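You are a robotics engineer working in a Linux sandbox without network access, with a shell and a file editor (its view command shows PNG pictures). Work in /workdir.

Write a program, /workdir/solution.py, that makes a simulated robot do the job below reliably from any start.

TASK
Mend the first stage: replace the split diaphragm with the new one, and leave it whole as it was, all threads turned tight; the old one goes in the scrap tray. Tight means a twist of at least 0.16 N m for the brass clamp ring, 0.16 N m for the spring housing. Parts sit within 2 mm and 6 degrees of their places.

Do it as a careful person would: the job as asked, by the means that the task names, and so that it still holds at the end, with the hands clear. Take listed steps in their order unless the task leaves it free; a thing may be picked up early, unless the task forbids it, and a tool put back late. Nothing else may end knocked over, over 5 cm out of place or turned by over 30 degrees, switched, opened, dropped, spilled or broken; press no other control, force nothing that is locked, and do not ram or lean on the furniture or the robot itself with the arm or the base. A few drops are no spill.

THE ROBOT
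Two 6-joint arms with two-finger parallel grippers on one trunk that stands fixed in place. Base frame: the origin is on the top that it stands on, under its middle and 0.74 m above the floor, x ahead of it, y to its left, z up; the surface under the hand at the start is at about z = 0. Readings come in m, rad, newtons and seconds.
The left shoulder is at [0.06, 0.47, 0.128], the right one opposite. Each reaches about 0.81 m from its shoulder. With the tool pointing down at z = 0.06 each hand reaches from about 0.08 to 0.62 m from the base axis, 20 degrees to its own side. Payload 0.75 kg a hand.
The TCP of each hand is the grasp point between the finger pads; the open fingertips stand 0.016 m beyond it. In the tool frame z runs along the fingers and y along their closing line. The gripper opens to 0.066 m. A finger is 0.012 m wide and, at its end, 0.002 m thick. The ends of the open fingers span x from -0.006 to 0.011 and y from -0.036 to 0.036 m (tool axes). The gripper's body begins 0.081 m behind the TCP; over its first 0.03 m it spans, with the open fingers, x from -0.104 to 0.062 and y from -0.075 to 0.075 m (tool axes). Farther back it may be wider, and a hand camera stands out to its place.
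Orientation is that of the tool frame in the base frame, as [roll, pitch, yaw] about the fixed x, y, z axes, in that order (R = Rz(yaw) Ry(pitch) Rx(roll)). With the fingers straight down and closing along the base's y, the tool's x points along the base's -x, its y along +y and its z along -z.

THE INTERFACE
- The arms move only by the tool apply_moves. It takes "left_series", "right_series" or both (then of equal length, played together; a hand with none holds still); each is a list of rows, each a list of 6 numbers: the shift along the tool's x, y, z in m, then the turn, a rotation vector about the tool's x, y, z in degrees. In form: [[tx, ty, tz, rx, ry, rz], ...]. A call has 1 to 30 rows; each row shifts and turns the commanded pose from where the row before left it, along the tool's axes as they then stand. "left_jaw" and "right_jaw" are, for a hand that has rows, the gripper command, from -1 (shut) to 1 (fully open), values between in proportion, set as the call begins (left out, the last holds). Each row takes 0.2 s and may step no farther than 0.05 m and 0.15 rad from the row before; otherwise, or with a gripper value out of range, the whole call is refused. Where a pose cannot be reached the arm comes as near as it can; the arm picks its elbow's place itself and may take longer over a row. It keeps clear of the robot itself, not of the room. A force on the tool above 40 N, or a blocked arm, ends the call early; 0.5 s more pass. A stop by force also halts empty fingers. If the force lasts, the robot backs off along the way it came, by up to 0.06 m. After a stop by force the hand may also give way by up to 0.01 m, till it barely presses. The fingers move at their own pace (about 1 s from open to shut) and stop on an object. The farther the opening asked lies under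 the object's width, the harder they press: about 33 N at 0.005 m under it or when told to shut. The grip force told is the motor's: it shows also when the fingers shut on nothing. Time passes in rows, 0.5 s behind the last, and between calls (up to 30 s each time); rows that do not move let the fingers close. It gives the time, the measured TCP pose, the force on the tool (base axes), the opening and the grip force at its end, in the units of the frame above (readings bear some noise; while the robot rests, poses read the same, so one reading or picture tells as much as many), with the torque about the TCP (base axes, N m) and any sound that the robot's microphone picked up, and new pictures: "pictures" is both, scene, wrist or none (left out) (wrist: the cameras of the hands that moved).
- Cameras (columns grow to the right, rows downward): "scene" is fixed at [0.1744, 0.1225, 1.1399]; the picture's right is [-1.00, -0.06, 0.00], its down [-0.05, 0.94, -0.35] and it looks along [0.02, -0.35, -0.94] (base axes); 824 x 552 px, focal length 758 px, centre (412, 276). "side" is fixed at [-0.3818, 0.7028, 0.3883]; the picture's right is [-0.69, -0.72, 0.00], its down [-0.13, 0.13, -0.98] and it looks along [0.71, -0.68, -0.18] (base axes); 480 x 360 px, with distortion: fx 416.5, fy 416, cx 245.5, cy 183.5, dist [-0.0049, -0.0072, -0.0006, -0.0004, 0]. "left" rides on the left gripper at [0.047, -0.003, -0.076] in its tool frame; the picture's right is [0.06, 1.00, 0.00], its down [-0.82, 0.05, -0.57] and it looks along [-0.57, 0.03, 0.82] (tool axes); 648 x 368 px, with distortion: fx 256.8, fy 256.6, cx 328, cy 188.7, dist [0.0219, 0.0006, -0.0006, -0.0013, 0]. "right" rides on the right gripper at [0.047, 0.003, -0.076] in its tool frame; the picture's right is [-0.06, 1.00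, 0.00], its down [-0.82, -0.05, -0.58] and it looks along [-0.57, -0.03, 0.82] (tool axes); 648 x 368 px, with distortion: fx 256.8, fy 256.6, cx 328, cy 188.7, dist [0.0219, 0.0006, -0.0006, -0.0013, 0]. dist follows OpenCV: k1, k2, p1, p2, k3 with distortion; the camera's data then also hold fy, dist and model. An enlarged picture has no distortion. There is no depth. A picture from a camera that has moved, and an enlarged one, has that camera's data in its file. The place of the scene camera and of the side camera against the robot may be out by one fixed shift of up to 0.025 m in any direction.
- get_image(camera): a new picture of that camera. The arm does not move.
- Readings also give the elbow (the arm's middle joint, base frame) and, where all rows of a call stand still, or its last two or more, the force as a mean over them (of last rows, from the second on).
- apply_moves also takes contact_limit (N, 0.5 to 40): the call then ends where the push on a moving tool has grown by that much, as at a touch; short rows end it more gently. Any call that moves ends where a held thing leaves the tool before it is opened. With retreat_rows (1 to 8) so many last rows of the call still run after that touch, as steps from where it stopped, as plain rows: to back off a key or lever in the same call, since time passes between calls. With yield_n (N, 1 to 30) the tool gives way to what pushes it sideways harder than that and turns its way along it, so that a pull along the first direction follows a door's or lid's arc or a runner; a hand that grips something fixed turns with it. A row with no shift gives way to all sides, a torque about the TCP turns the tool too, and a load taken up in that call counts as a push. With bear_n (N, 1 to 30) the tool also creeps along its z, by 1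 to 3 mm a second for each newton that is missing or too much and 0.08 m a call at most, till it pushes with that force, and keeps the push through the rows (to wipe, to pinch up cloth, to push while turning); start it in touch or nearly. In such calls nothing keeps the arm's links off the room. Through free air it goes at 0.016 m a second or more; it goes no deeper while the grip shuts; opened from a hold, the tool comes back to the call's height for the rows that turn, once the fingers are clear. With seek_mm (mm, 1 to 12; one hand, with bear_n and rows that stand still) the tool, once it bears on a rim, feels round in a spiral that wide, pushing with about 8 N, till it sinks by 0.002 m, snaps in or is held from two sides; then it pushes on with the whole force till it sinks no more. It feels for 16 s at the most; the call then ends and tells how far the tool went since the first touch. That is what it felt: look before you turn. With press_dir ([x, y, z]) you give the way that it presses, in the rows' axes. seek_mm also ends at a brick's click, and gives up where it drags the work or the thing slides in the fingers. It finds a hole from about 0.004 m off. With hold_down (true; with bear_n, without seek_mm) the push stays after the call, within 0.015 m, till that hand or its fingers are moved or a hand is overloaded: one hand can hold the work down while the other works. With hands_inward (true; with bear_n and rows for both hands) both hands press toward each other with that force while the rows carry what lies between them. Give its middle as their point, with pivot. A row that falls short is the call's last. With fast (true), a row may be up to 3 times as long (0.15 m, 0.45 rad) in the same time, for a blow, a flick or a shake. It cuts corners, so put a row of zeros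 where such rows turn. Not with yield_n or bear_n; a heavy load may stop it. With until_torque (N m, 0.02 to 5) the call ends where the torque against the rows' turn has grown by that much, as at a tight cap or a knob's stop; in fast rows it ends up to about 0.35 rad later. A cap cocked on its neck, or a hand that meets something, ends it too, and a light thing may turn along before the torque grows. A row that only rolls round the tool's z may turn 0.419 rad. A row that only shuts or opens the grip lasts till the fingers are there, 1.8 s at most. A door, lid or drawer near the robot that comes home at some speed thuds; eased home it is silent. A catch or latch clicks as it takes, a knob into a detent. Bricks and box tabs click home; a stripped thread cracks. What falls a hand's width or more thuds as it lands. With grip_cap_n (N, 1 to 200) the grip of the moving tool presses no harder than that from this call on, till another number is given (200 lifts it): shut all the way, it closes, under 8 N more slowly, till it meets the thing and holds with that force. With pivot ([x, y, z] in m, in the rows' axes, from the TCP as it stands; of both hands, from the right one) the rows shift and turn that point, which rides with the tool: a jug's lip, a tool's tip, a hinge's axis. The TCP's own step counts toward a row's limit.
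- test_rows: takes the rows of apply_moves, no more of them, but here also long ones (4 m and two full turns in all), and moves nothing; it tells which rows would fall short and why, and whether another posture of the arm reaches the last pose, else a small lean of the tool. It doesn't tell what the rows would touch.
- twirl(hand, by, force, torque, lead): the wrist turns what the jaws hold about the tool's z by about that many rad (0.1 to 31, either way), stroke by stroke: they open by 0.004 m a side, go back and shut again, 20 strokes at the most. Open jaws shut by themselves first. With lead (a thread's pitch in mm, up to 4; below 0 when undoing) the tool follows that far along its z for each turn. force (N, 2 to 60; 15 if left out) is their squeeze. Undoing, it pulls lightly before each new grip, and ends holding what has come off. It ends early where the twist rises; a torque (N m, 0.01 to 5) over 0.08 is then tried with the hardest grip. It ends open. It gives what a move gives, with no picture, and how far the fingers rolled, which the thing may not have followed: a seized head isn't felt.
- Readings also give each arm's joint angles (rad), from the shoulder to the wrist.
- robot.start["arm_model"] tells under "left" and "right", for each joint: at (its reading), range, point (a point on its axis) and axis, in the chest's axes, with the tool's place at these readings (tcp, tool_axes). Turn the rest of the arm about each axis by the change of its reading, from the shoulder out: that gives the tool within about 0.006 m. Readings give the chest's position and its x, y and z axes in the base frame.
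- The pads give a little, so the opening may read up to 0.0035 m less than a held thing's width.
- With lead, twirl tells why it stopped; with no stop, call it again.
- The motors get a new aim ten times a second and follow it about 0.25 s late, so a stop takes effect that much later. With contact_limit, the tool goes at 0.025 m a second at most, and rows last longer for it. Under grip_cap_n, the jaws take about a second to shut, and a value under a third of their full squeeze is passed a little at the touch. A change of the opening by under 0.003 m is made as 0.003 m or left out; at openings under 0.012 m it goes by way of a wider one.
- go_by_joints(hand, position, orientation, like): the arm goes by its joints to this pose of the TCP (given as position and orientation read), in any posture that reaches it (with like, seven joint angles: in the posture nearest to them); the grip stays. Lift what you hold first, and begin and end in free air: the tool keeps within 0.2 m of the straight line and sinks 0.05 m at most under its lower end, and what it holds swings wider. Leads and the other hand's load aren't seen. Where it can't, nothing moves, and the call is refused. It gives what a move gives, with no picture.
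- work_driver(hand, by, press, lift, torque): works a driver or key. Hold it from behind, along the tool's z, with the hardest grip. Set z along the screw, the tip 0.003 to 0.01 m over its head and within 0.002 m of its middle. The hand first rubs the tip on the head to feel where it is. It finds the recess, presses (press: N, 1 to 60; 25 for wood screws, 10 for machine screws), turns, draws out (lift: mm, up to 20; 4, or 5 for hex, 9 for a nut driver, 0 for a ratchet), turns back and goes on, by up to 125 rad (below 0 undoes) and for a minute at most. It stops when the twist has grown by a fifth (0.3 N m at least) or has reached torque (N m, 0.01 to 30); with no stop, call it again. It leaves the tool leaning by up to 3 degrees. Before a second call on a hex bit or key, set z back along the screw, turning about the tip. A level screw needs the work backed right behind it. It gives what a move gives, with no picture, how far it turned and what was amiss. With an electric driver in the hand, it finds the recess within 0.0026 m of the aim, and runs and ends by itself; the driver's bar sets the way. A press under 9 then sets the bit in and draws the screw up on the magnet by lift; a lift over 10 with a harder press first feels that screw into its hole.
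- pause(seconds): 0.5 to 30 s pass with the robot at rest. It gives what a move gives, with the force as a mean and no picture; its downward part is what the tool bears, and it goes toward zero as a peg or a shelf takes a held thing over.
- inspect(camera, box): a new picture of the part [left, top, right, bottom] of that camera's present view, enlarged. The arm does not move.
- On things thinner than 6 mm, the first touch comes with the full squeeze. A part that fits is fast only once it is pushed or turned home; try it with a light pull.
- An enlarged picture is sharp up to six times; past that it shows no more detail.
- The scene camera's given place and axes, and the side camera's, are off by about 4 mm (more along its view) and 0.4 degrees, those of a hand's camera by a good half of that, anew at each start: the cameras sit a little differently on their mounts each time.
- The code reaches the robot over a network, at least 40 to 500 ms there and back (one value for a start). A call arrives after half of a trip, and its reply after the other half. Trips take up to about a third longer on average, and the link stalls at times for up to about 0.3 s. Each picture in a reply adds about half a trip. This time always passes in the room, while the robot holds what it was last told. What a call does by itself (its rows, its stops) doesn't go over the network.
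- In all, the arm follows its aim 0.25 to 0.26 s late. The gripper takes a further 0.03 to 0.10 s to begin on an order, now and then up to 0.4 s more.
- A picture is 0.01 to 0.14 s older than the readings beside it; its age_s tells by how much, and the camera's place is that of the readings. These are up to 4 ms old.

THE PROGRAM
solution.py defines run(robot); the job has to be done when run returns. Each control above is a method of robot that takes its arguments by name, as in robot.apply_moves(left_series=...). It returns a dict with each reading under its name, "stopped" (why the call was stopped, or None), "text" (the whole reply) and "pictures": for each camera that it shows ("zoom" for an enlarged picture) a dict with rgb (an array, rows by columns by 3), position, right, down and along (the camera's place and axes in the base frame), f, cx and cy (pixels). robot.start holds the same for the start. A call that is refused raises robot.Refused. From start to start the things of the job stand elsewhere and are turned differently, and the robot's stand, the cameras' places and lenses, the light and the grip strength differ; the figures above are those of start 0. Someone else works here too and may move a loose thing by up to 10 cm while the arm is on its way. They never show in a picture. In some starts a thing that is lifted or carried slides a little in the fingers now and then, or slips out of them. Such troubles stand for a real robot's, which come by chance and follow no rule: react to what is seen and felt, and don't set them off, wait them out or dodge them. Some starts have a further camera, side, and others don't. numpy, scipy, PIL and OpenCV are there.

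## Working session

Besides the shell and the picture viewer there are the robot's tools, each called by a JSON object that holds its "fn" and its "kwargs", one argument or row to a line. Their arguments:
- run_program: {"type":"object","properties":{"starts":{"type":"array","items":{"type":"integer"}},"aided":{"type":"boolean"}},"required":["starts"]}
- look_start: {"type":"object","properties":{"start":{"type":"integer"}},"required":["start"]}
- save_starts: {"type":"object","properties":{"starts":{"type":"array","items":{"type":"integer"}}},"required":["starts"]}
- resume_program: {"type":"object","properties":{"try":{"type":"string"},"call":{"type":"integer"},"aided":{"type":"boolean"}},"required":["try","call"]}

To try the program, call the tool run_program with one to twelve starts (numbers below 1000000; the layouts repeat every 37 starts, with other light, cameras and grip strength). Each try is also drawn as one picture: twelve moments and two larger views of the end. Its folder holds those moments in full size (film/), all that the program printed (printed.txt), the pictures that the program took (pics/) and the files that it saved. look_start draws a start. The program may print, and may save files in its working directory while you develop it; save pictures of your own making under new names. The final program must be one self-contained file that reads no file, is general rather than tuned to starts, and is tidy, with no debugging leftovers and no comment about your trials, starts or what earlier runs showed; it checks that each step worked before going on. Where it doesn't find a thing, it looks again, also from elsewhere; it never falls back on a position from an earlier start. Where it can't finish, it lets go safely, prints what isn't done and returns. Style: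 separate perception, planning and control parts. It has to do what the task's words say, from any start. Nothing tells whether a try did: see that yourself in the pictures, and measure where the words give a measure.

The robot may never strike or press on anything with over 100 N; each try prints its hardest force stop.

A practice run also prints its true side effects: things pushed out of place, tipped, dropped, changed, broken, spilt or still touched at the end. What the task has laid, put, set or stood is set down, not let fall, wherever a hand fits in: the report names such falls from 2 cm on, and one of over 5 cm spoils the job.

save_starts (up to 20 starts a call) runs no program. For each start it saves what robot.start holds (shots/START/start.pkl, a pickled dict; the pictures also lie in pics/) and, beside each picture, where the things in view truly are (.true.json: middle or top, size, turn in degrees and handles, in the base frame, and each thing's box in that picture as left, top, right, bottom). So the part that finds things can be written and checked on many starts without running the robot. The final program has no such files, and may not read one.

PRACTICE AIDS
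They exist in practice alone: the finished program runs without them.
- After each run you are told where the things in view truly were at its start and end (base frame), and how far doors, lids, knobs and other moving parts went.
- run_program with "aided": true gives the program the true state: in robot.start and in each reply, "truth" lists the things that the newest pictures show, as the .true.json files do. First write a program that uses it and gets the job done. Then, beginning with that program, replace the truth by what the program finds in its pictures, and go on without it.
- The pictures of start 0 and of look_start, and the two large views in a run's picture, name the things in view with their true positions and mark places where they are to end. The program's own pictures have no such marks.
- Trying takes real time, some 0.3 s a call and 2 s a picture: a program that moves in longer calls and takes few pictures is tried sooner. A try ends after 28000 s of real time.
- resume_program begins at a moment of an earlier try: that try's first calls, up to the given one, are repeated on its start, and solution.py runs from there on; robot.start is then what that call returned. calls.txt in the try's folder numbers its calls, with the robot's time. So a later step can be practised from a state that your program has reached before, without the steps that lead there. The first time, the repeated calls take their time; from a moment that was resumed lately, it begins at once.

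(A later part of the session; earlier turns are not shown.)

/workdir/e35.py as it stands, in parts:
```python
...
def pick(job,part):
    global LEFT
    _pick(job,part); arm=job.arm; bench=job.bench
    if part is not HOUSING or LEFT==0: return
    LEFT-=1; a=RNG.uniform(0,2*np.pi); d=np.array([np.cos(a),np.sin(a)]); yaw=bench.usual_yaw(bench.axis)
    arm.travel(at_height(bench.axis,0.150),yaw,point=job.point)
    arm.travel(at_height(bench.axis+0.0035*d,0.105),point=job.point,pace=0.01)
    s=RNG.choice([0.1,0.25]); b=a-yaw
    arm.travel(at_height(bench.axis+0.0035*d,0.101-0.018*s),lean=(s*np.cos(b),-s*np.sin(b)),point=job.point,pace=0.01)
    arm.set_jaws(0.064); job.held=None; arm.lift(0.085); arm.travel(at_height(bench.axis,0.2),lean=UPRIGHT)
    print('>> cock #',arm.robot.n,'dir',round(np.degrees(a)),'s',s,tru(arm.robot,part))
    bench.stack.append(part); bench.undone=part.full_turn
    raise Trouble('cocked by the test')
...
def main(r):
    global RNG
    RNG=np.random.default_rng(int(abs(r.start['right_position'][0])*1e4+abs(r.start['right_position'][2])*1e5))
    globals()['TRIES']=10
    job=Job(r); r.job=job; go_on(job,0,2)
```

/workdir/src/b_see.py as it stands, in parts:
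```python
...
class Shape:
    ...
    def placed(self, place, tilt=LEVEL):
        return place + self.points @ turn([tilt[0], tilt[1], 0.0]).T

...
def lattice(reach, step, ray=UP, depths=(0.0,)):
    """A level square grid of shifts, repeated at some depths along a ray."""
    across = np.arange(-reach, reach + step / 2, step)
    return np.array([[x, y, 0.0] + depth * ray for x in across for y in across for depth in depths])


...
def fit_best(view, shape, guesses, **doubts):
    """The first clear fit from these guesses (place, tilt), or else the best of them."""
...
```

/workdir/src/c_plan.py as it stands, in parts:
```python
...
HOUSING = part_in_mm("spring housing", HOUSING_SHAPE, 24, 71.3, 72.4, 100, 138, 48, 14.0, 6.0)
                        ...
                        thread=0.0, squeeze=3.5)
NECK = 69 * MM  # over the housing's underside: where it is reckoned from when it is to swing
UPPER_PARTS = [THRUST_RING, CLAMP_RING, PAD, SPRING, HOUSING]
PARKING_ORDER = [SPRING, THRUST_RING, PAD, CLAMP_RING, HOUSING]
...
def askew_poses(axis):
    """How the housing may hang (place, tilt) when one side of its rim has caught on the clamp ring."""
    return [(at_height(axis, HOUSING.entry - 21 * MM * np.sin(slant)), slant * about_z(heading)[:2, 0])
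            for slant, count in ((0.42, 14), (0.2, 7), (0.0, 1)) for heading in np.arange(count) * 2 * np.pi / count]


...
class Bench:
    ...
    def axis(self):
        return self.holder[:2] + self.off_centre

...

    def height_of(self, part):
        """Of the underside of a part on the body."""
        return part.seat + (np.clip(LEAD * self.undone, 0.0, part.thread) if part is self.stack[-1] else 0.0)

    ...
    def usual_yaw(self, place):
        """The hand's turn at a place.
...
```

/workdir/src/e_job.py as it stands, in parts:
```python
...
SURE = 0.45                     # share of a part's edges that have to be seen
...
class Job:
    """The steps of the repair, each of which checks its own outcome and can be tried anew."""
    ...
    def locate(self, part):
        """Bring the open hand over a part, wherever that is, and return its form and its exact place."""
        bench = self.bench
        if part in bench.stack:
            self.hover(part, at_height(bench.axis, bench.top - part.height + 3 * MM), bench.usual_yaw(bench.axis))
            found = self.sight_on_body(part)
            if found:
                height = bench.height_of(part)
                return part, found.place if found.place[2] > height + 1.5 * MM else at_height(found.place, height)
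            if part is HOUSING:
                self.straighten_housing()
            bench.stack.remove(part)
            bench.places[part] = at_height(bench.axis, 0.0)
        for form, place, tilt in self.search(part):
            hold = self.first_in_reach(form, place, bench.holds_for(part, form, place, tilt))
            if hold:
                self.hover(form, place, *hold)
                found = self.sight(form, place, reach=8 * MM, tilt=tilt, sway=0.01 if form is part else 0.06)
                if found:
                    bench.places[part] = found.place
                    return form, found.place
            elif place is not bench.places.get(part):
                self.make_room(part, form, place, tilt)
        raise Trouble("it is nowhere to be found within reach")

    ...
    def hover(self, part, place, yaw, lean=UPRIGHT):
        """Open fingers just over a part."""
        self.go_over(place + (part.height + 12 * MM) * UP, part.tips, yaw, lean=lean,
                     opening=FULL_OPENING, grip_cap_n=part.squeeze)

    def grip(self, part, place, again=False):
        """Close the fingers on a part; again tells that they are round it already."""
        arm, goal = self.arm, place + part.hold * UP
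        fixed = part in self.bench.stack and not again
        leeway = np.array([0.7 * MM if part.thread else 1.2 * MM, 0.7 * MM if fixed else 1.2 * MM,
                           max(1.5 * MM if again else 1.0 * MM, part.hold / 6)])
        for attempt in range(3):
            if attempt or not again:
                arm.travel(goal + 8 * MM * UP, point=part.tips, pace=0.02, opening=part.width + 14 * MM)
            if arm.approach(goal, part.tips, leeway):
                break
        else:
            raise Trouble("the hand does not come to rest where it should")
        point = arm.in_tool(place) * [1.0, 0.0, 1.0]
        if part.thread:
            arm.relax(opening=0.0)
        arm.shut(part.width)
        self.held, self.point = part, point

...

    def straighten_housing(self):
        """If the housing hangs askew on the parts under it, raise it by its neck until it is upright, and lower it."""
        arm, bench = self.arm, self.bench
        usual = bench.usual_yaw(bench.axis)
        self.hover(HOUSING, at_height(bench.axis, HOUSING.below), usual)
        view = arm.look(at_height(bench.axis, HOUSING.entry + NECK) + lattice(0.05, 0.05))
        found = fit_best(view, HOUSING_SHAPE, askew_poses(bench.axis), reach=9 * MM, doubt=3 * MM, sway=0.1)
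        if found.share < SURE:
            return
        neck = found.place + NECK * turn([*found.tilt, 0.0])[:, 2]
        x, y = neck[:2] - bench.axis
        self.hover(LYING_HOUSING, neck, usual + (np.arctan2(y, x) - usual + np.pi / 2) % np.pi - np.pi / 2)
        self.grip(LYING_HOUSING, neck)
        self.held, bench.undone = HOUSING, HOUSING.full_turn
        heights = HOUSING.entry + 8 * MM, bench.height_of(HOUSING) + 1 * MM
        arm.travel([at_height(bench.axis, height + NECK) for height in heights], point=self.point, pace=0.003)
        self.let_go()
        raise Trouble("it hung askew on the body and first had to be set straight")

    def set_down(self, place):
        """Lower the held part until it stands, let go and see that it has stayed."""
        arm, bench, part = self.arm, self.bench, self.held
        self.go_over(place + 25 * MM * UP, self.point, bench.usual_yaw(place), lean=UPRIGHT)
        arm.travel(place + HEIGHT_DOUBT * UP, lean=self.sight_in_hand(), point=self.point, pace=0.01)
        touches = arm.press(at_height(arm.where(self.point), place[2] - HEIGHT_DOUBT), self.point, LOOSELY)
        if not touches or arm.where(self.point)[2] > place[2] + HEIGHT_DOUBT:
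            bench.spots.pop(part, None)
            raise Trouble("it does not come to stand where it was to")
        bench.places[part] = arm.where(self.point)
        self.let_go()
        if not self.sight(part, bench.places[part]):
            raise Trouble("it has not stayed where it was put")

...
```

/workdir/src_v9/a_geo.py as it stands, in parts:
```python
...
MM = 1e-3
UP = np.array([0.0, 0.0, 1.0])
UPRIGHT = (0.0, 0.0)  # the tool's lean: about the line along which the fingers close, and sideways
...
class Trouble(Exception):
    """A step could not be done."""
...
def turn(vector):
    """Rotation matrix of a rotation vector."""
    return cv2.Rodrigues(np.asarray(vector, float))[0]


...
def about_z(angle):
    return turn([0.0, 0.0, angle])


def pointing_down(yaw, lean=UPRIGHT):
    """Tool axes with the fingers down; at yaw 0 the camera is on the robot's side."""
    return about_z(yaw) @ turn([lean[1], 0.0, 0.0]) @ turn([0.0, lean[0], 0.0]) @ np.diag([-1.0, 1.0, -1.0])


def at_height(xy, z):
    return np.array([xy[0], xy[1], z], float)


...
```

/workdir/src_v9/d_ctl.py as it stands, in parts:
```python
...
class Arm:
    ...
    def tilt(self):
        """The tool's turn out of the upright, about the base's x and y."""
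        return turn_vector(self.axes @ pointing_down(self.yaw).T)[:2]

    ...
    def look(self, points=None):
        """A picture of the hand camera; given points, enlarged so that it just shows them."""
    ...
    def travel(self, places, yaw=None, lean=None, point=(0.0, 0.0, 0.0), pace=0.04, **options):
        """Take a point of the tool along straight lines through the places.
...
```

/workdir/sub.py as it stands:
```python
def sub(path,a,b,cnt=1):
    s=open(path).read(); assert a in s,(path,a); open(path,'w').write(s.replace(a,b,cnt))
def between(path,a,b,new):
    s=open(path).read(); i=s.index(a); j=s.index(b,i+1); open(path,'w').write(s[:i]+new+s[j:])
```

{"fn": "run_program", "kwargs": {
  "starts": [173,117,175,164,86,47],
  "aided": true
}}

```text
start 173: the program ran to its end; ended at 247 s after 175 calls; force stops 0; side effects: none; picture: runs/055_start173/film.png
truly, at the start (base frame, m): first stage body middle [0.282, -0.327, 0.045], turned -82.0 degrees; new diaphragm middle [0.308, -0.533, 0.023], turned -107.0 degrees; spring housing middle [0.282, -0.327, 0.108], turned -82.0 degrees; reducer scrap top [0.301, -0.142, 0.004], turned -74.0 degrees; first stage leaflet middle [0.509, -0.343, 0.133], turned -101.0 degrees; orange towel middle [0.247, 0.31, 0.019], its own corners [[0.218, 0.262, 0.003], [0.162, 0.346, 0.003], [0.197, 0.359, 0.04], [0.371, 0.226, 0.003]], 36% lying open; new part board middle [0.304, -0.532, 0.009], turned -107.0 degrees; scrap tray middle [0.301, -0.142, 0.011], turned -74.0 degrees
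truly, at the end (base frame, m): first stage body middle [0.281, -0.326, 0.045], turned -82.0 degrees; new diaphragm middle [0.308, -0.533, 0.023], turned -107.0 degrees; white thrust ring middle [0.281, -0.326, 0.092], turned -82.0 degrees; black spring pad middle [0.282, -0.326, 0.103], turned -82.0 degrees; main spring middle [0.134, -0.269, 0.014], turned -47.0 degrees; red spring guide middle [0.134, -0.269, 0.03], turned -38.0 degrees; brass clamp ring middle [0.281, -0.326, 0.091], turned -82.0 degrees; spring housing middle [0.204, -0.07, 0.036], turned -170.0 degrees; reducer scrap top [0.301, -0.142, 0.004], turned -74.0 degrees; scrap tray middle [0.301, -0.142, 0.011], turned -74.0 degrees; orange towel middle [0.247, 0.31, 0.019], its own corners [[0.218, 0.262, 0.003], [0.162, 0.346, 0.003], [0.197, 0.359, 0.04], [0.371, 0.226, 0.003]], 36% lying open; new part board middle [0.304, -0.532, 0.009], turned -107.0 degrees; first stage leaflet middle [0.509, -0.343, 0.133], turned -101.0 degrees

start 117: the program ran to its end; ended at 1222 s after 1149 calls; force stops 0; side effects: none; picture: runs/055_start117/film.png
truly, at the start (base frame, m): first stage body middle [0.278, -0.3, 0.045], turned -110.0 degrees; new diaphragm middle [0.309, -0.493, 0.023], turned -101.0 degrees; spring housing middle [0.278, -0.3, 0.108], turned -110.0 degrees; reducer scrap top [0.303, -0.123, 0.004], turned -87.0 degrees; orange towel middle [0.247, 0.31, 0.019], its own corners [[0.218, 0.262, 0.003], [0.162, 0.346, 0.003], [0.197, 0.359, 0.04], [0.371, 0.226, 0.003]], 36% lying open; new part board middle [0.305, -0.492, 0.009], turned -101.0 degrees; first stage leaflet middle [0.502, -0.268, 0.133], turned -95.0 degrees
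truly, at the end (base frame, m): first stage body middle [0.278, -0.3, 0.045], turned -110.0 degrees; new diaphragm middle [0.309, -0.493, 0.023], turned -101.0 degrees; brass clamp ring middle [0.278, -0.3, 0.091], turned -110.0 degrees; spring housing middle [0.255, -0.325, 0.115], turned 136.0 degrees; split diaphragm middle [0.278, -0.299, 0.092], turned -111.0 degrees; reducer scrap top [0.303, -0.123, 0.004], turned -87.0 degrees; scrap tray middle [0.303, -0.123, 0.011], turned -87.0 degrees; first stage leaflet middle [0.502, -0.268, 0.133], turned -95.0 degrees; orange towel middle [0.247, 0.31, 0.019], its own corners [[0.218, 0.262, 0.003], [0.162, 0.346, 0.003], [0.197, 0.359, 0.04], [0.371, 0.226, 0.003]], 36% lying open; new part board middle [0.305, -0.492, 0.009], turned -101.0 degrees

start 175: the program ran to its end; ended at 1946 s after 1517 calls; force stops 0; side effects: none; picture: runs/055_start175/film.png
truly, at the start (base frame, m): first stage body middle [0.267, -0.33, 0.045], turned -97.0 degrees; new diaphragm middle [0.275, -0.491, 0.023], turned -123.0 degrees; spring housing middle [0.267, -0.33, 0.108], turned -97.0 degrees; reducer scrap top [0.303, -0.131, 0.004], turned -84.0 degrees; new part board middle [0.272, -0.489, 0.009], turned -123.0 degrees; orange towel middle [0.247, 0.31, 0.019], its own corners [[0.218, 0.262, 0.003], [0.162, 0.346, 0.003], [0.197, 0.359, 0.04], [0.371, 0.226, 0.003]], 36% lying open; first stage leaflet middle [0.509, -0.264, 0.133], turned -96.0 degrees
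truly, at the end (base frame, m): first stage body middle [0.267, -0.33, 0.045], turned -97.0 degrees; new diaphragm middle [0.275, -0.491, 0.023], turned -123.0 degrees; brass clamp ring middle [0.267, -0.33, 0.091], turned -97.0 degrees; spring housing middle [0.078, -0.294, 0.023], turned 126.0 degrees; reducer scrap top [0.303, -0.131, 0.004], turned -84.0 degrees; scrap tray middle [0.303, -0.131, 0.011], turned -84.0 degrees; first stage leaflet middle [0.509, -0.264, 0.133], turned -96.0 degrees; orange towel middle [0.247, 0.31, 0.019], its own corners [[0.218, 0.262, 0.003], [0.162, 0.346, 0.003], [0.197, 0.359, 0.04], [0.371, 0.226, 0.003]], 36% lying open; new part board middle [0.272, -0.489, 0.009], turned -123.0 degrees

start 164: the program ran to its end; ended at 342 s after 227 calls; force stops 0; side effects: none; picture: runs/055_start164/film.png
truly, at the start (base frame, m): first stage body middle [0.28, -0.314, 0.045], turned -106.0 degrees; new diaphragm middle [0.281, -0.512, 0.023], turned -100.0 degrees; spring housing middle [0.28, -0.314, 0.108], turned -106.0 degrees; reducer scrap top [0.301, -0.146, 0.004], turned -84.0 degrees; first stage leaflet middle [0.493, -0.325, 0.133], turned -97.0 degrees; new part board middle [0.277, -0.511, 0.009], turned -100.0 degrees; scrap tray middle [0.301, -0.146, 0.011], turned -84.0 degrees; orange towel middle [0.247, 0.31, 0.019], its own corners [[0.218, 0.262, 0.003], [0.162, 0.346, 0.003], [0.197, 0.359, 0.04], [0.371, 0.226, 0.003]], 36% lying open
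truly, at the end (base frame, m): first stage body middle [0.28, -0.314, 0.045], turned -106.0 degrees; new diaphragm middle [0.281, -0.512, 0.023], turned -100.0 degrees; white thrust ring middle [0.28, -0.314, 0.092], turned -106.0 degrees; black spring pad middle [0.279, -0.314, 0.103], turned -107.0 degrees; main spring middle [0.138, -0.244, 0.014], turned -72.0 degrees; red spring guide middle [0.138, -0.244, 0.03], turned -74.0 degrees; brass clamp ring middle [0.28, -0.314, 0.091], turned -106.0 degrees; spring housing middle [0.199, -0.083, 0.036], turned 173.0 degrees; reducer scrap top [0.301, -0.146, 0.004], turned -84.0 degrees; scrap tray middle [0.301, -0.146, 0.011], turned -84.0 degrees; orange towel middle [0.247, 0.31, 0.019], its own corners [[0.218, 0.262, 0.003], [0.162, 0.346, 0.003], [0.197, 0.359, 0.04], [0.371, 0.226, 0.003]], 36% lying open; new part board middle [0.277, -0.511, 0.009], turned -100.0 degrees; first stage leaflet middle [0.493, -0.325, 0.133], turned -97.0 degrees

start 86: the program ran to its end; ended at 271 s after 197 calls; force stops 0; side effects: none; picture: runs/055_start86/film.png
truly, at the start (base frame, m): first stage body middle [0.271, -0.309, 0.045], turned -69.0 degrees; new diaphragm middle [0.304, -0.534, 0.023], turned -108.0 degrees; spring housing middle [0.271, -0.309, 0.108], turned -69.0 degrees; reducer scrap top [0.306, -0.128, 0.004], turned -91.0 degrees; first stage leaflet middle [0.48, -0.307, 0.133], turned -89.0 degrees; new part board middle [0.3, -0.533, 0.009], turned -108.0 degrees; orange towel middle [0.248, 0.31, 0.019], its own corners [[0.218, 0.262, 0.003], [0.162, 0.346, 0.003], [0.197, 0.359, 0.04], [0.371, 0.225, 0.003]], 36% lying open; scrap tray middle [0.306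, -0.128, 0.011], turned -91.0 degrees
truly, at the end (base frame, m): first stage body middle [0.271, -0.309, 0.045], turned -69.0 degrees; new diaphragm middle [0.304, -0.534, 0.023], turned -108.0 degrees; white thrust ring middle [0.27, -0.309, 0.092], turned -68.0 degrees; black spring pad middle [0.27, -0.309, 0.103], turned -70.0 degrees; main spring middle [0.122, -0.256, 0.014], turned -32.0 degrees; red spring guide middle [0.121, -0.255, 0.03], turned -29.0 degrees; brass clamp ring middle [0.271, -0.309, 0.091], turned -69.0 degrees; spring housing middle [0.218, -0.043, 0.036], turned -151.0 degrees; reducer scrap top [0.306, -0.128, 0.004], turned -91.0 degrees; scrap tray middle [0.306, -0.128, 0.011], turned -91.0 degrees; orange towel middle [0.248, 0.31, 0.019], its own corners [[0.218, 0.262, 0.003], [0.162, 0.346, 0.003], [0.197, 0.359, 0.04], [0.371, 0.225, 0.003]], 36% lying open; first stage leaflet middle [0.48, -0.307, 0.133], turned -89.0 degrees; new part board middle [0.3, -0.533, 0.009], turned -108.0 degrees

start 47: the program ran to its end; ended at 273 s after 199 calls; force stops 0; side effects: none; picture: runs/055_start47/film.png
truly, at the start (base frame, m): first stage body middle [0.279, -0.309, 0.045], turned -96.0 degrees; new diaphragm middle [0.285, -0.506, 0.023], turned -102.0 degrees; spring housing middle [0.279, -0.309, 0.108], turned -96.0 degrees; reducer scrap top [0.306, -0.134, 0.004], turned -91.0 degrees; first stage leaflet middle [0.472, -0.287, 0.133], turned -91.0 degrees; new part board middle [0.281, -0.505, 0.009], turned -102.0 degrees; orange towel middle [0.247, 0.31, 0.019], its own corners [[0.218, 0.262, 0.003], [0.162, 0.346, 0.003], [0.197, 0.359, 0.04], [0.371, 0.226, 0.003]], 36%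 lying open; scrap tray middle [0.306, -0.134, 0.011], turned -91.0 degrees
truly, at the end (base frame, m): first stage body middle [0.277, -0.309, 0.045], turned -95.0 degrees; new diaphragm middle [0.285, -0.506, 0.023], turned -102.0 degrees; white thrust ring middle [0.277, -0.309, 0.092], turned -96.0 degrees; black spring pad middle [0.278, -0.309, 0.103], turned -94.0 degrees; main spring middle [0.126, -0.267, 0.014], turned -57.0 degrees; red spring guide middle [0.126, -0.267, 0.03], turned -47.0 degrees; brass clamp ring middle [0.277, -0.309, 0.091], turned -95.0 degrees; spring housing middle [0.213, -0.057, 0.036], turned -180.0 degrees; reducer scrap top [0.306, -0.134, 0.004], turned -91.0 degrees; scrap tray middle [0.306, -0.134, 0.011], turned -91.0 degrees; orange towel middle [0.247, 0.31, 0.019], its own corners [[0.218, 0.262, 0.003], [0.162, 0.346, 0.003], [0.197, 0.359, 0.04], [0.371, 0.226, 0.003]], 36% lying open; new part board middle [0.281, -0.505, 0.009], turned -102.0 degrees; first stage leaflet middle [0.472, -0.287, 0.133], turned -91.0 degrees
```

```bash
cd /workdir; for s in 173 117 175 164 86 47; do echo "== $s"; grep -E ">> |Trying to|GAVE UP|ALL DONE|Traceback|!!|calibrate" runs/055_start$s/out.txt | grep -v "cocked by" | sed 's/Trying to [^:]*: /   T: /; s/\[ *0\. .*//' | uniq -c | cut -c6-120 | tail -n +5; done
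```

```text
== 173
 1   #9 calibrate [ 288.6 -327.7] share=1.09 [ -0.    3.9  -3.2 -11.5 -28.1  23.9  -3.4   0.1   4.4   0.6   1.9   0
 1   #11 calibrate [ 288.5 -327.5] share=1.07 [ -0.    2.9  -1.9 -11.1 -29.1  27.3  -3.9   0.4   5.3   1.    3.2  -
 1 >> cock # 59 dir 45 s 0.1 ([0, 0, 78], 0)
 1 >> cock # 80 dir 243 s 0.25 ([-4, -11, 80], 20)
 1    T: it hung askew on the body and first had to be set straight.
 1 >> cock # 124 dir 348 s 0.1 ([0, 0, 78], 0)
 1 ALL DONE
== 117
 1   #9 calibrate [ 275.8 -300.6] share=1.10 [ -0.    2.4   3.1  -9.    7.1 -55.4   3.6  -2.1  -2.7  -2.8  -0.9   0
 1   #11 calibrate [ 276.2 -300.4] share=1.08 [ -0.    3.9   3.7  -9.3   4.9 -59.    3.5  -2.1  -1.2  -3.1  -0.9   
 1 >> cock # 59 dir 216 s 0.1 ([0, 0, 78], 0)
 1 >> cock # 80 dir 210 s 0.1 ([-9, -10, 80], 23)
 1    T: the arm stopped: stopped in row 26 (right hand): the held thing left the tool; the commanded pose is now t
 1 >> cock # 116 dir 55 s 0.25 ([10, 13, 80], 26)
 1    T: it slipped out of the fingers.
 5    T: it is nowhere to be found within reach.
 1 GAVE UP take off the spring housing
== 175
 1   #9 calibrate [ 266.5 -328.7] share=1.10 [-0.   1.8 -1.2 10.2  2.4  2.9 -2.2  2.1  1.7 -2.9 -1.2 -0.3 -0. ]
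 1   #11 calibrate [ 266.8 -328.7] share=1.08 [-0.   2.3 -1.   9.9  1.4 -1.1 -2.3  2.2  2.7 -3.1 -1.2  3.   1.1]
 1 >> cock # 59 dir 330 s 0.1 ([0, 0, 78], 0)
 1 >> cock # 79 dir 202 s 0.25 ([-13, -3, 77], 22)
 2    T: it slipped out of the fingers.
 1    T: the fingers did not close on it as they should.
 5    T: it is nowhere to be found within reach.
 1 GAVE UP take off the spring housing
== 164
 1   #9 calibrate [ 292.5 -311.2] share=1.10 [ -0.    0.4  -5.7   8.8 -55.7 -49.9   1.4   0.3  -1.6   0.4  -1.3  -0
 1   #11 calibrate [ 292.9 -311.2] share=1.08 [ -0.    2.3  -7.4   8.4 -55.4 -55.6   1.8  -0.   -0.3   0.1  -3.1   
 1 >> cock # 58 dir 316 s 0.1 ([0, 0, 78], 0)
 1 >> cock # 79 dir 59 s 0.1 ([8, 9, 80], 19)
 1    T: it hung askew on the body and first had to be set straight.
 1 >> cock # 131 dir 14 s 0.25 ([13, 4, 78], 22)
 1    T: it hung askew on the body and first had to be set straight.
 1    T: it slipped out of the fingers.
 1 ALL DONE
== 86
 1   #9 calibrate [ 269.3 -316.1] share=1.03 [ -0.    3.6  -1.2 -57.   26.5   7.8  -0.6  -1.2  -2.1   2.1  -2.4   0
 1   #11 calibrate [ 268.9 -316.3] share=1.01 [ -0.    1.   -0.4 -56.6  27.5   4.4  -1.2  -0.8  -2.4   2.7  -0.6   
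 1 >> cock # 68 dir 251 s 0.25 ([-4, -13, 80], 23)
 1    T: it hung askew on the body and first had to be set straight.
 1 >> cock # 108 dir 17 s 0.1 ([9, 5, 78], 19)
 1    T: the fingers did not close on it as they should.
 1 >> cock # 146 dir 141 s 0.1 ([0, 0, 78], 0)
 1 ALL DONE
== 47
 1   #9 calibrate [ 285.8 -311.9] share=1.11 [ -0.    4.9   5.8 -25.8 -31.8  47.1   2.1  -2.1  -2.8  -0.8   1.3   0
 1   #11 calibrate [ 284.5 -311.9] share=1.05 [ -0.    0.3   9.6 -24.3 -31.8  49.5   1.8  -1.2  -1.4   1.    2.1   
 1 >> cock # 68 dir 155 s 0.25 ([0, 0, 78], 0)
 1 >> cock # 89 dir 354 s 0.25 ([15, -2, 77], 25)
 1    T: it slipped out of the fingers.
 1    T: it hung askew on the body and first had to be set straight.
 1 >> cock # 147 dir 148 s 0.25 ([0, 0, 78], 0)
 1 ALL DONE
```

```bash
cd /workdir && for s in 117:116 175:79 47:89 86:108; do a=${s%:*}; b=${s#*:}; echo "== $a"; n=$(grep -n ">> cock # $b " runs/055_start$a/out.txt | cut -d: -f1); sed -n "$n,$((n+75))p" runs/055_start$a/out.txt | awk '/straighten/ && /fit/ {l=$0; next} {if(l){print l; l=""} print}' | grep -vE "mark|recover|holder|sight_on_body" | cut -c1-215 | sed 's/ j6=[^ ]*//; s/Tz=[^ ]* //' | head -19; done
```

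```text
== 117
>> cock # 116 dir 55 s 0.25 ([10, 13, 80], 26)
Trying to take off the spring housing: cocked by the test.
#121 hover.go_over.travel t=164 tips=[ 277.6 -298.6  162.2] tilt=[-0.3  0.1] F=[1, -1, 4] w=64.2 
#125 hover.go_over.travel t=166 tips=[ 274.7 -300.3  222.7] tilt=[0.1 0.1] F=[0, 2, -5] w=64.2 
  #126 fit locate.straighten_housing.fit_best spring housi d=[ 1.3  0.6 -0.6] at [ 277.4 -300.3   90.9] tilt=[-20.   16.7] share=0.87 | spring [288, -287, 80] y137 t26 ; first [278, -300, 0] y-110 t0
#127 hover.go_over.travel t=170 tips=[ 301.7 -274.8  203.3] tilt=[-0.1 -0.4] F=[-5, -5, -4] w=64.2 
#128 straighten_housing.grip.travel t=171 tips=[ 298.4 -273.2  155.2] tilt=[0.3 0.2] F=[0, 1, 4] w=45.2 
#129 grip.approach.step t=172 tips=[ 299.6 -274.2  151.6] tilt=[0.1 0.3] F=[0, 1, 4] w=45.2 
#130 grip.approach.step t=173 tips=[ 299.6 -273.7  149.4] tilt=[0.1 0.3] F=[2, 0, 4] w=45.2 
#131 grip.approach.step t=174 tips=[ 299.  -273.8  147. ] tilt=[0.1 0.3] F=[1, 0, 5] w=45.2 
#132 grip.shut.set_jaws t=177 tips=[ 298.7 -273.1  145.4] tilt=[0.2 0.6] F=[1, 3, 6] w=29.5 
#133 grip.shut.set_jaws t=178 tips=[ 298.6 -273.1  145.4] tilt=[0.2 0.6] F=[1, 1, 4] w=29.5 
#134 locate.straighten_housing.travel t=184 p=[ 276.9 -301.   146.8] tilt=[-0.2  0.1] F=[0, -1, -1] w=18.3 stopped in row 27 (right hand): the held thing left the tool; the commanded pose is now th
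#135 locate.straighten_housing.travel t=185 p=[ 276.9 -301.   146.8] tilt=[-0.2  0.1] F=[-1, 0, -1] w=1.2 
Trying to take off the spring housing: it slipped out of the fingers.
#139 hover.go_over.travel t=190 tips=[ 276.6 -299.3  166. ] tilt=[ 0.6 -0.5] F=[6, 4, 3] w=65.6 
#143 hover.go_over.travel t=192 tips=[ 276.6 -298.9  219. ] tilt=[-0.7  0.3] F=[-6, -5, -5] w=65.6 
  #144 fit locate.straighten_housing.fit_best spring housi d=[4.3 1.3 1. ] at [ 280.6 -299.2  101. ] tilt=[ 1.1 -2.4] share=0.14 | spring [255, -325, 73] y136 t51 ; first [278, -300, 0] y-110 t0
#145 look_round.go_over.travel t=200 tips=[ 273.3 -124.2  240.7] tilt=[-0.4 -0.2] F=[-6, -10, -7] w=65.6 
== 175
>> cock # 79 dir 202 s 0.25 ([-13, -3, 77], 22)
Trying to take off the spring housing: cocked by the test.
#84 hover.go_over.travel t=137 tips=[ 267.6 -329.1  164. ] tilt=[ 0.3 -0.3] F=[-1, 0, 5] w=64.3 
#88 hover.go_over.travel t=140 tips=[ 266.4 -328.   221.5] tilt=[-0.1  0.3] F=[1, 1, -6] w=64.3 
  #89 fit locate.straighten_housing.fit_best spring housi d=[ 1.2  0.2 -1. ] at [ 267.5 -328.8   90.5] tilt=[  6.1 -21.8] share=0.90 | spring [254, -333, 77] y145 t22 ; first [267, -330, 0] y-97 t0
#90 hover.go_over.travel t=145 tips=[ 246.2 -334.7  206.8] tilt=[ 0.2 -0.3] F=[8, 5, 4] w=64.3 
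#91 straighten_housing.grip.travel t=147 tips=[ 245.1 -334.9  155.1] tilt=[-0.2  0.3] F=[1, 0, 5] w=45.4 
#92 grip.approach.step t=148 tips=[ 246.5 -334.5  150.6] tilt=[-0.1  0.1] F=[0, 1, 5] w=45.4 
#93 grip.approach.step t=150 tips=[ 245.7 -335.1  148. ] tilt=[-0.2  0.1] F=[0, 1, 5] w=45.4 
#94 grip.shut.set_jaws t=153 tips=[ 245.4 -335.3  146.9] tilt=[-0.3  0.3] F=[-2, -2, 3] w=29.9 
#95 grip.shut.set_jaws t=154 tips=[ 245.4 -335.3  146.8] tilt=[-0.3  0.3] F=[-1, -1, 3] w=29.9 
#96 locate.straighten_housing.travel t=159 p=[ 266.2 -329.5  150.7] tilt=[0. 0.] F=[0, 1, -1] w=14.1 stopped in row 23 (right hand): the held thing left the tool; the commanded pose is now the measur
#97 locate.straighten_housing.travel t=160 p=[ 266.2 -329.5  150.7] tilt=[-0.   0.1] F=[-1, 0, 2] w=0.0 
Trying to take off the spring housing: it slipped out of the fingers.
#101 hover.go_over.travel t=166 tips=[ 267.8 -327.5  165.1] tilt=[0.3 0.3] F=[0, 0, 4] w=65.4 
#105 hover.go_over.travel t=170 tips=[ 266.4 -330.   222.1] tilt=[ 0.2 -0.3] F=[2, 0, -6] w=65.4 
  #106 fit locate.straighten_housing.fit_best spring housi d=[ 2.3  0.6 -1.4] at [ 268.7 -328.3   90. ] tilt=[-5.3 24.8] share=0.87 | spring [283, -326, 76] y148 t26 ; first [267, -330, 0] y-97 t0
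#107 hover.go_over.travel t=174 tips=[ 302.3 -319.   203.8] tilt=[0.3 0.1] F=[-7, -3, -4] w=65.4 
#108 straighten_housing.grip.travel t=175 tips=[ 300.9 -323.2  153.8] tilt=[-0.3 -0. ] F=[0, 1, 5] w=46.6 
== 47
>> cock # 89 dir 354 s 0.25 ([15, -2, 77], 25)
Trying to take off the spring housing: cocked by the test.
#94 hover.go_over.travel t=134 tips=[ 282.3 -313.4  163.4] tilt=[-0.3 -0. ] F=[-1, 1, 4] w=64.5 
#98 hover.go_over.travel t=137 tips=[ 285.6 -310.4  221.6] tilt=[ 0.2 -0.2] F=[0, 0, -6] w=64.5 
  #99 fit locate.straighten_housing.fit_best spring housi d=[ 1.3  0.6 -0.8] at [ 283.4 -311.    90.6] tilt=[ 3.2 24.6] share=0.83 | spring [292, -310, 77] y146 t25 ; first [277, -308, 0] y-95 t0
#100 hover.go_over.travel t=140 tips=[ 317.3 -316.5  203.8] tilt=[0. 0.] F=[-6, -2, -2] w=64.5 
#101 straighten_housing.grip.travel t=141 tips=[ 314.3 -316.   153.3] tilt=[-0.2  0.4] F=[-1, -2, 3] w=45.5 
#102 grip.approach.step t=143 tips=[ 315.8 -314.9  149.8] tilt=[-0.2  0.4] F=[0, 0, 4] w=45.5 
#103 grip.approach.step t=144 tips=[ 316.  -314.8  148. ] tilt=[-0.2  0.4] F=[0, 0, 5] w=45.5 
#104 grip.shut.set_jaws t=146 tips=[ 316.7 -315.1  146.6] tilt=[-0.3  0.3] F=[2, 0, 5] w=29.6 
#105 grip.shut.set_jaws t=147 tips=[ 316.7 -315.1  146.5] tilt=[-0.3  0.3] F=[2, -1, 4] w=29.6 
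#106 locate.straighten_housing.travel t=153 p=[ 280.9 -308.2  149.1] tilt=[0.3 0.2] F=[0, 0, 0] w=16.4 stopped in row 25 (right hand): the held thing left the tool; the commanded pose is now the meas
#107 locate.straighten_housing.travel t=154 p=[ 280.9 -308.2  149.1] tilt=[0.3 0.2] F=[2, 0, 2] w=0.0 
Trying to take off the spring housing: it slipped out of the fingers.
#111 hover.go_over.travel t=159 tips=[ 281.7 -309.4  164.4] tilt=[ 0.1 -0.1] F=[7, 6, 3] w=65.8 
#115 hover.go_over.travel t=161 tips=[ 283.7 -311.3  222. ] tilt=[ 0.  -0.1] F=[0, 1, -7] w=65.8 
  #116 fit locate.straighten_housing.fit_best spring housi d=[-1.4  0.1 -0.2] at [ 281.  -311.5   91.2] tilt=[ -7.2 -25.9] share=0.88 | spring [260, -304, 79] y157 t28 ; first [277, -308, 0] y-95 t0
#117 hover.go_over.travel t=166 tips=[ 254.4 -303.9  205.3] tilt=[-0.2 -0. ] F=[7, 4, 4] w=65.8 
#118 straighten_housing.grip.travel t=167 tips=[ 256.3 -304.9  154. ] tilt=[-0.2  0.5] F=[0, -1, 5] w=43.7 
== 86
>> cock # 108 dir 17 s 0.1 ([9, 5, 78], 19)
Trying to take off the spring housing: cocked by the test.
#113 hover.go_over.travel t=166 tips=[ 270.  -315.6  165.1] tilt=[-0.2 -0.1] F=[0, 1, 4] w=63.8 
#117 hover.go_over.travel t=168 tips=[ 270.3 -315.6  220.9] tilt=[0.1 0.1] F=[1, 1, -6] w=63.8 
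  #118 fit locate.straighten_housing.fit_best spring housi d=[-0.8 -0.4 -1.6] at [ 267.9 -317.    89.8] tilt=[-8.7 16.7] share=0.89 | spring [280, -304, 78] y165 t19 ; first [271, -309, 0] y-69 t0
#119 hover.go_over.travel t=171 tips=[ 290.6 -304.8  206.5] tilt=[-0.  -0.2] F=[-8, -4, -3] w=63.8 
#120 straighten_housing.grip.travel t=173 tips=[ 290.8 -304.1  156.5] tilt=[-0.   0.1] F=[2, -1, 5] w=44.9 
#121 grip.approach.step t=174 tips=[ 289.9 -304.9  153.4] tilt=[-0.1  0.2] F=[0, 0, 5] w=44.9 
#122 grip.approach.step t=175 tips=[ 291.4 -304.7  151.7] tilt=[-0.1  0.2] F=[0, 1, 4] w=44.9 
#123 grip.approach.step t=176 tips=[ 291.7 -305.8  149.4] tilt=[-0.1  0.2] F=[0, 1, 4] w=44.9 
#124 grip.shut.set_jaws t=180 tips=[ 291.5 -306.1  147.3] tilt=[0.  0.5] F=[-3, -1, 0] w=0.0 
#125 grip.shut.set_jaws t=181 tips=[ 291.5 -306.1  147.2] tilt=[-0.   0.6] F=[-3, -1, 0] w=0.0 
Trying to take off the spring housing: the fingers did not close on it as they should.
#129 hover.go_over.travel t=185 tips=[ 271.2 -315.1  163. ] tilt=[ 0.2 -0.1] F=[8, 6, 3] w=66.0 
#132 pick.grip.travel t=188 tips=[ 268.8 -315.5  100.1] tilt=[ 0.2 -0.3] F=[0, 1, 5] w=61.9 
#133 grip.approach.step t=189 tips=[ 268.7 -316.    97.2] tilt=[-0.3  0.3] F=[-4, -3, 0] w=61.9 
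#134 grip.approach.step t=190 tips=[ 270.5 -314.9   96.2] tilt=[-0.  -0.1] F=[0, -1, 6] w=61.9 
#135 grip.approach.step t=192 tips=[ 270.2 -315.1   92.9] tilt=[-0.  -0.1] F=[0, 1, 6] w=61.9 
#136 grip.approach.step t=193 tips=[ 269.7 -315.9   92. ] tilt=[-0.1  0.1] F=[2, 2, 5] w=61.9 
```

```bash
cd /workdir && cat > ed.py <<'E'
from sub import *
A,B,C,J='src/a_geo.py','src/b_see.py','src/c_plan.py','src/e_job.py'
sub(A,'''def pointing_down(''','''def tilted(tilt):
    """The axes of a part with this tilt."""
    return turn([tilt[0], tilt[1], 0.0])


def pointing_down(''')
sub(A,'''def at_height(''','''def lean_along(axis, yaw):
    """The lean at which the tool, turned to this yaw, points down an axis."""
    ahead, left, up = about_z(-yaw) @ axis
    return float(np.arcsin(ahead)), float(-np.arctan2(left, up))


def at_height(''')
for f in (B,C): sub(f,'turn([tilt[0], tilt[1], 0.0])','tilted(tilt)',9)
sub(C,'''NECK = 69 * MM  # over the housing's underside: where it is reckoned from when it is to swing
''','')
sub(J,'self.straighten_housing()','self.unhook_housing()')
between(J,'    def straighten_housing','    def set_down','''    def unhook_housing(self):
        """If the housing hangs askew on the parts under it, lean the hand likewise, take it and bring it upright."""
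        arm, bench, part = self.arm, self.bench, HOUSING
        self.hover(part, at_height(bench.axis, part.below), bench.usual_yaw(bench.axis))
        view = arm.look(at_height(bench.axis, part.entry + part.height) + lattice(0.05, 0.05))
        found = fit_best(view, part.shape, askew_poses(bench.axis), reach=9 * MM, doubt=3 * MM, sway=0.1)
        if found.share < SURE:
            return
        up = tilted(found.tilt)[:, 2]
        arm.travel(found.place + (part.height + 12 * MM) * up, lean=lean_along(up, arm.yaw), point=part.tips)
        self.grip(part, found.place, up=up)
        arm.travel(found.place + 4 * MM * up, point=self.point)
        arm.travel(at_height(bench.axis, part.entry + 8 * MM), lean=UPRIGHT, point=self.point, pace=0.002)
        bench.take_from_stack(part)
        raise Trouble("it hung askew on the body and first had to be brought upright")

''')
sub(J,'''    def grip(self, part, place, again=False):
        """Close the fingers on a part; again tells that they are round it already."""
        arm, goal = self.arm, place + part.hold * UP''','''    def grip(self, part, place, again=False, up=UP):
        """Close the fingers on a part whose axis is up; again tells that they are round it already."""
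        arm, goal = self.arm, place + part.hold * up''')
sub(J,'arm.travel(goal + 8 * MM * UP, point=part.tips','arm.travel(goal + 8 * MM * up, point=part.tips')
sub(J,'''            bench.stack.remove(part)
            bench.undone = 0.0
''','''            bench.take_from_stack(part)
''')
sub(J,'''            bench.stack.remove(part)
            bench.places[part] = at_height(bench.axis, 0.0)''','''            bench.take_from_stack(part)
            bench.places[part] = at_height(bench.axis, 0.0)''')
sub(C,'''    def height_of(self''','''    def take_from_stack(self, part):
        self.stack.remove(part)
        self.undone = 0.0

    def height_of(self''')
E
python3 ed.py
cat >> src/z_dev.py <<'E'
def no_long_search():
    _locate=Job.locate
    def locate(job,part):
        _lr=Job.look_round
        def lr(job,near,reach=None): return itertools.islice(_lr(job,near,reach),1)
        Job.look_round=lr
        try: return _locate(job,part)
        except Trouble as t:
            if 'nowhere' in str(t): raise RuntimeError('nowhere')
            raise
        finally: Job.look_round=_lr
    Job.locate=locate
E
sed -i 's/RNG.choice(\[0.1,0.25\])/0.25/; s/0.0035\*d/0.0045*d/g; s/    globals()\[.TRIES.\]=10/&; no_long_search()/; s/go_on(job,0,2)/go_on(job,0,1)/' e35.py; tail -5 e35.py; ./mk.sh e35.py
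```

```text
def main(r):
    global RNG
    RNG=np.random.default_rng(int(abs(r.start['right_position'][0])*1e4+abs(r.start['right_position'][2])*1e5))
    globals()['TRIES']=10; no_long_search()
    job=Job(r); r.job=job; go_on(job,0,1)
```

{"fn": "run_program", "kwargs": {
  "starts": [173,117,175,164,86,169],
  "aided": true
}}

```text
start 173: the program ran to its end; ended at 140 s after 93 calls; force stops 0; side effects: none; picture: runs/056_start173/film.png
truly, at the start (base frame, m): first stage body middle [0.282, -0.327, 0.045], turned -82.0 degrees; new diaphragm middle [0.308, -0.533, 0.023], turned -107.0 degrees; spring housing middle [0.282, -0.327, 0.108], turned -82.0 degrees; reducer scrap top [0.301, -0.142, 0.004], turned -74.0 degrees; first stage leaflet middle [0.509, -0.343, 0.133], turned -101.0 degrees; orange towel middle [0.247, 0.31, 0.019], its own corners [[0.218, 0.262, 0.003], [0.162, 0.346, 0.003], [0.197, 0.359, 0.04], [0.371, 0.226, 0.003]], 36% lying open; new part board middle [0.304, -0.532, 0.009], turned -107.0 degrees; scrap tray middle [0.301, -0.142, 0.011], turned -74.0 degrees
truly, at the end (base frame, m): first stage body middle [0.28, -0.326, 0.045], turned -81.0 degrees; new diaphragm middle [0.308, -0.533, 0.023], turned -107.0 degrees; black spring pad middle [0.279, -0.327, 0.103], turned -81.0 degrees; main spring middle [0.276, -0.329, 0.116], turned -82.0 degrees; red spring guide middle [0.337, -0.199, 0.01], turned -22.0 degrees; brass clamp ring middle [0.28, -0.326, 0.091], turned -81.0 degrees; spring housing middle [0.205, -0.069, 0.036], turned -162.0 degrees; reducer scrap top [0.301, -0.142, 0.004], turned -74.0 degrees; scrap tray middle [0.301, -0.142, 0.011], turned -74.0 degrees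; orange towel middle [0.247, 0.31, 0.019], its own corners [[0.218, 0.262, 0.003], [0.162, 0.346, 0.003], [0.197, 0.359, 0.04], [0.371, 0.226, 0.003]], 36% lying open; first stage leaflet middle [0.509, -0.343, 0.133], turned -101.0 degrees

start 117: the program ran to its end; ended at 175 s after 133 calls; force stops 0; side effects: none; picture: runs/056_start117/film.png
truly, at the start (base frame, m): first stage body middle [0.278, -0.3, 0.045], turned -110.0 degrees; new diaphragm middle [0.309, -0.493, 0.023], turned -101.0 degrees; spring housing middle [0.278, -0.3, 0.108], turned -110.0 degrees; reducer scrap top [0.303, -0.123, 0.004], turned -87.0 degrees; orange towel middle [0.247, 0.31, 0.019], its own corners [[0.218, 0.262, 0.003], [0.162, 0.346, 0.003], [0.197, 0.359, 0.04], [0.371, 0.226, 0.003]], 36% lying open; new part board middle [0.305, -0.492, 0.009], turned -101.0 degrees; first stage leaflet middle [0.502, -0.268, 0.133], turned -95.0 degrees
truly, at the end (base frame, m): first stage body middle [0.278, -0.3, 0.045], turned -110.0 degrees; new diaphragm middle [0.309, -0.493, 0.023], turned -101.0 degrees; brass clamp ring middle [0.278, -0.3, 0.091], turned -110.0 degrees; spring housing middle [0.204, -0.06, 0.036], turned 160.0 degrees; reducer scrap top [0.303, -0.123, 0.004], turned -87.0 degrees; scrap tray middle [0.303, -0.123, 0.011], turned -87.0 degrees; orange towel middle [0.247, 0.31, 0.019], its own corners [[0.218, 0.262, 0.003], [0.162, 0.346, 0.003], [0.197, 0.359, 0.04], [0.371, 0.226, 0.003]], 36% lying open; first stage leaflet middle [0.502, -0.268, 0.133], turned -95.0 degrees

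start 175: the program ran to its end; ended at 153 s after 95 calls; force stops 0; side effects: none; picture: runs/056_start175/film.png
truly, at the start (base frame, m): first stage body middle [0.267, -0.33, 0.045], turned -97.0 degrees; new diaphragm middle [0.275, -0.491, 0.023], turned -123.0 degrees; spring housing middle [0.267, -0.33, 0.108], turned -97.0 degrees; reducer scrap top [0.303, -0.131, 0.004], turned -84.0 degrees; new part board middle [0.272, -0.489, 0.009], turned -123.0 degrees; orange towel middle [0.247, 0.31, 0.019], its own corners [[0.218, 0.262, 0.003], [0.162, 0.346, 0.003], [0.197, 0.359, 0.04], [0.371, 0.226, 0.003]], 36% lying open; first stage leaflet middle [0.509, -0.264, 0.133], turned -96.0 degrees
truly, at the end (base frame, m): first stage body middle [0.267, -0.33, 0.045], turned -97.0 degrees; new diaphragm middle [0.275, -0.491, 0.023], turned -123.0 degrees; black spring pad middle [0.268, -0.332, 0.103], turned -100.0 degrees; main spring middle [0.27, -0.336, 0.115], turned -100.0 degrees; red spring guide middle [0.273, -0.342, 0.13], turned -106.0 degrees; brass clamp ring middle [0.267, -0.33, 0.091], turned -97.0 degrees; spring housing middle [0.244, -0.041, 0.036], turned -162.0 degrees; reducer scrap top [0.303, -0.131, 0.004], turned -84.0 degrees; scrap tray middle [0.303, -0.131, 0.011], turned -84.0 degrees; orange towel middle [0.247, 0.31, 0.019], its own corners [[0.218, 0.262, 0.003], [0.162, 0.346, 0.003], [0.197, 0.359, 0.04], [0.371, 0.226, 0.003]], 36% lying open; first stage leaflet middle [0.509, -0.264, 0.133], turned -96.0 degrees

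start 164: the program ran to its end; ended at 153 s after 96 calls; force stops 0; side effects: none; picture: runs/056_start164/film.png
truly, at the start (base frame, m): first stage body middle [0.28, -0.314, 0.045], turned -106.0 degrees; new diaphragm middle [0.281, -0.512, 0.023], turned -100.0 degrees; spring housing middle [0.28, -0.314, 0.108], turned -106.0 degrees; reducer scrap top [0.301, -0.146, 0.004], turned -84.0 degrees; first stage leaflet middle [0.493, -0.325, 0.133], turned -97.0 degrees; new part board middle [0.277, -0.511, 0.009], turned -100.0 degrees; scrap tray middle [0.301, -0.146, 0.011], turned -84.0 degrees; orange towel middle [0.247, 0.31, 0.019], its own corners [[0.218, 0.262, 0.003], [0.162, 0.346, 0.003], [0.197, 0.359, 0.04], [0.371, 0.226, 0.003]], 36% lying open
truly, at the end (base frame, m): first stage body middle [0.28, -0.313, 0.045], turned -106.0 degrees; new diaphragm middle [0.281, -0.512, 0.023], turned -100.0 degrees; main spring middle [0.286, -0.318, 0.115], turned -107.0 degrees; red spring guide middle [0.292, -0.323, 0.129], turned -111.0 degrees; brass clamp ring middle [0.28, -0.313, 0.091], turned -106.0 degrees; spring housing middle [0.198, -0.081, 0.036], turned 167.0 degrees; reducer scrap top [0.301, -0.146, 0.004], turned -84.0 degrees; scrap tray middle [0.301, -0.146, 0.011], turned -84.0 degrees; orange towel middle [0.247, 0.31, 0.019], its own corners [[0.218, 0.262, 0.003], [0.162, 0.346, 0.003], [0.197, 0.359, 0.04], [0.371, 0.226, 0.003]], 36% lying open; first stage leaflet middle [0.493, -0.325, 0.133], turned -97.0 degrees

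start 86: the program ran to its end; ended at 166 s after 114 calls; force stops 0; side effects: none; picture: runs/056_start86/film.png
truly, at the start (base frame, m): first stage body middle [0.271, -0.309, 0.045], turned -69.0 degrees; new diaphragm middle [0.304, -0.534, 0.023], turned -108.0 degrees; spring housing middle [0.271, -0.309, 0.108], turned -69.0 degrees; reducer scrap top [0.306, -0.128, 0.004], turned -91.0 degrees; first stage leaflet middle [0.48, -0.307, 0.133], turned -89.0 degrees; new part board middle [0.3, -0.533, 0.009], turned -108.0 degrees; orange towel middle [0.248, 0.31, 0.019], its own corners [[0.218, 0.262, 0.003], [0.162, 0.346, 0.003], [0.197, 0.359, 0.04], [0.371, 0.225, 0.003]], 36% lying open; scrap tray middle [0.306, -0.128, 0.011], turned -91.0 degrees
truly, at the end (base frame, m): first stage body middle [0.266, -0.308, 0.045], turned -66.0 degrees; new diaphragm middle [0.304, -0.534, 0.023], turned -108.0 degrees; main spring middle [0.269, -0.304, 0.116], turned -65.0 degrees; red spring guide middle [0.271, -0.302, 0.131], turned -61.0 degrees; brass clamp ring middle [0.266, -0.308, 0.091], turned -66.0 degrees; spring housing middle [0.217, -0.044, 0.036], turned -156.0 degrees; reducer scrap top [0.306, -0.128, 0.004], turned -91.0 degrees; scrap tray middle [0.306, -0.128, 0.011], turned -91.0 degrees; orange towel middle [0.248, 0.31, 0.019], its own corners [[0.218, 0.262, 0.003], [0.162, 0.346, 0.003], [0.197, 0.359, 0.04], [0.371, 0.225, 0.003]], 36% lying open; first stage leaflet middle [0.48, -0.307, 0.133], turned -89.0 degrees

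start 169: the program ran to its end; ended at 224 s after 171 calls; force stops 0; side effects: none; picture: runs/056_start169/film.png
truly, at the start (base frame, m): first stage body middle [0.288, -0.326, 0.045], turned -87.0 degrees; new diaphragm middle [0.251, -0.477, 0.023], turned -107.0 degrees; spring housing middle [0.288, -0.326, 0.108], turned -87.0 degrees; reducer scrap top [0.303, -0.151, 0.004], turned -73.0 degrees; first stage leaflet middle [0.51, -0.311, 0.133], turned -92.0 degrees; orange towel middle [0.248, 0.31, 0.019], its own corners [[0.218, 0.262, 0.003], [0.162, 0.346, 0.003], [0.197, 0.359, 0.04], [0.371, 0.225, 0.003]], 36% lying open; scrap tray middle [0.303, -0.151, 0.011], turned -73.0 degrees; new part board middle [0.247, -0.476, 0.009], turned -107.0 degrees
truly, at the end (base frame, m): first stage body middle [0.287, -0.325, 0.045], turned -86.0 degrees; new diaphragm middle [0.251, -0.477, 0.023], turned -107.0 degrees; main spring middle [0.287, -0.317, 0.115], turned -85.0 degrees; red spring guide middle [0.288, -0.31, 0.129], turned -89.0 degrees; brass clamp ring middle [0.287, -0.325, 0.091], turned -86.0 degrees; spring housing middle [0.265, -0.057, 0.036], turned -158.0 degrees; reducer scrap top [0.304, -0.156, 0.004], turned -72.0 degrees; scrap tray middle [0.304, -0.156, 0.011], turned -72.0 degrees; orange towel middle [0.248, 0.31, 0.019], its own corners [[0.218, 0.262, 0.003], [0.162, 0.346, 0.003], [0.197, 0.359, 0.04], [0.371, 0.225, 0.003]], 36% lying open; first stage leaflet middle [0.51, -0.311, 0.133], turned -92.0 degrees
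```

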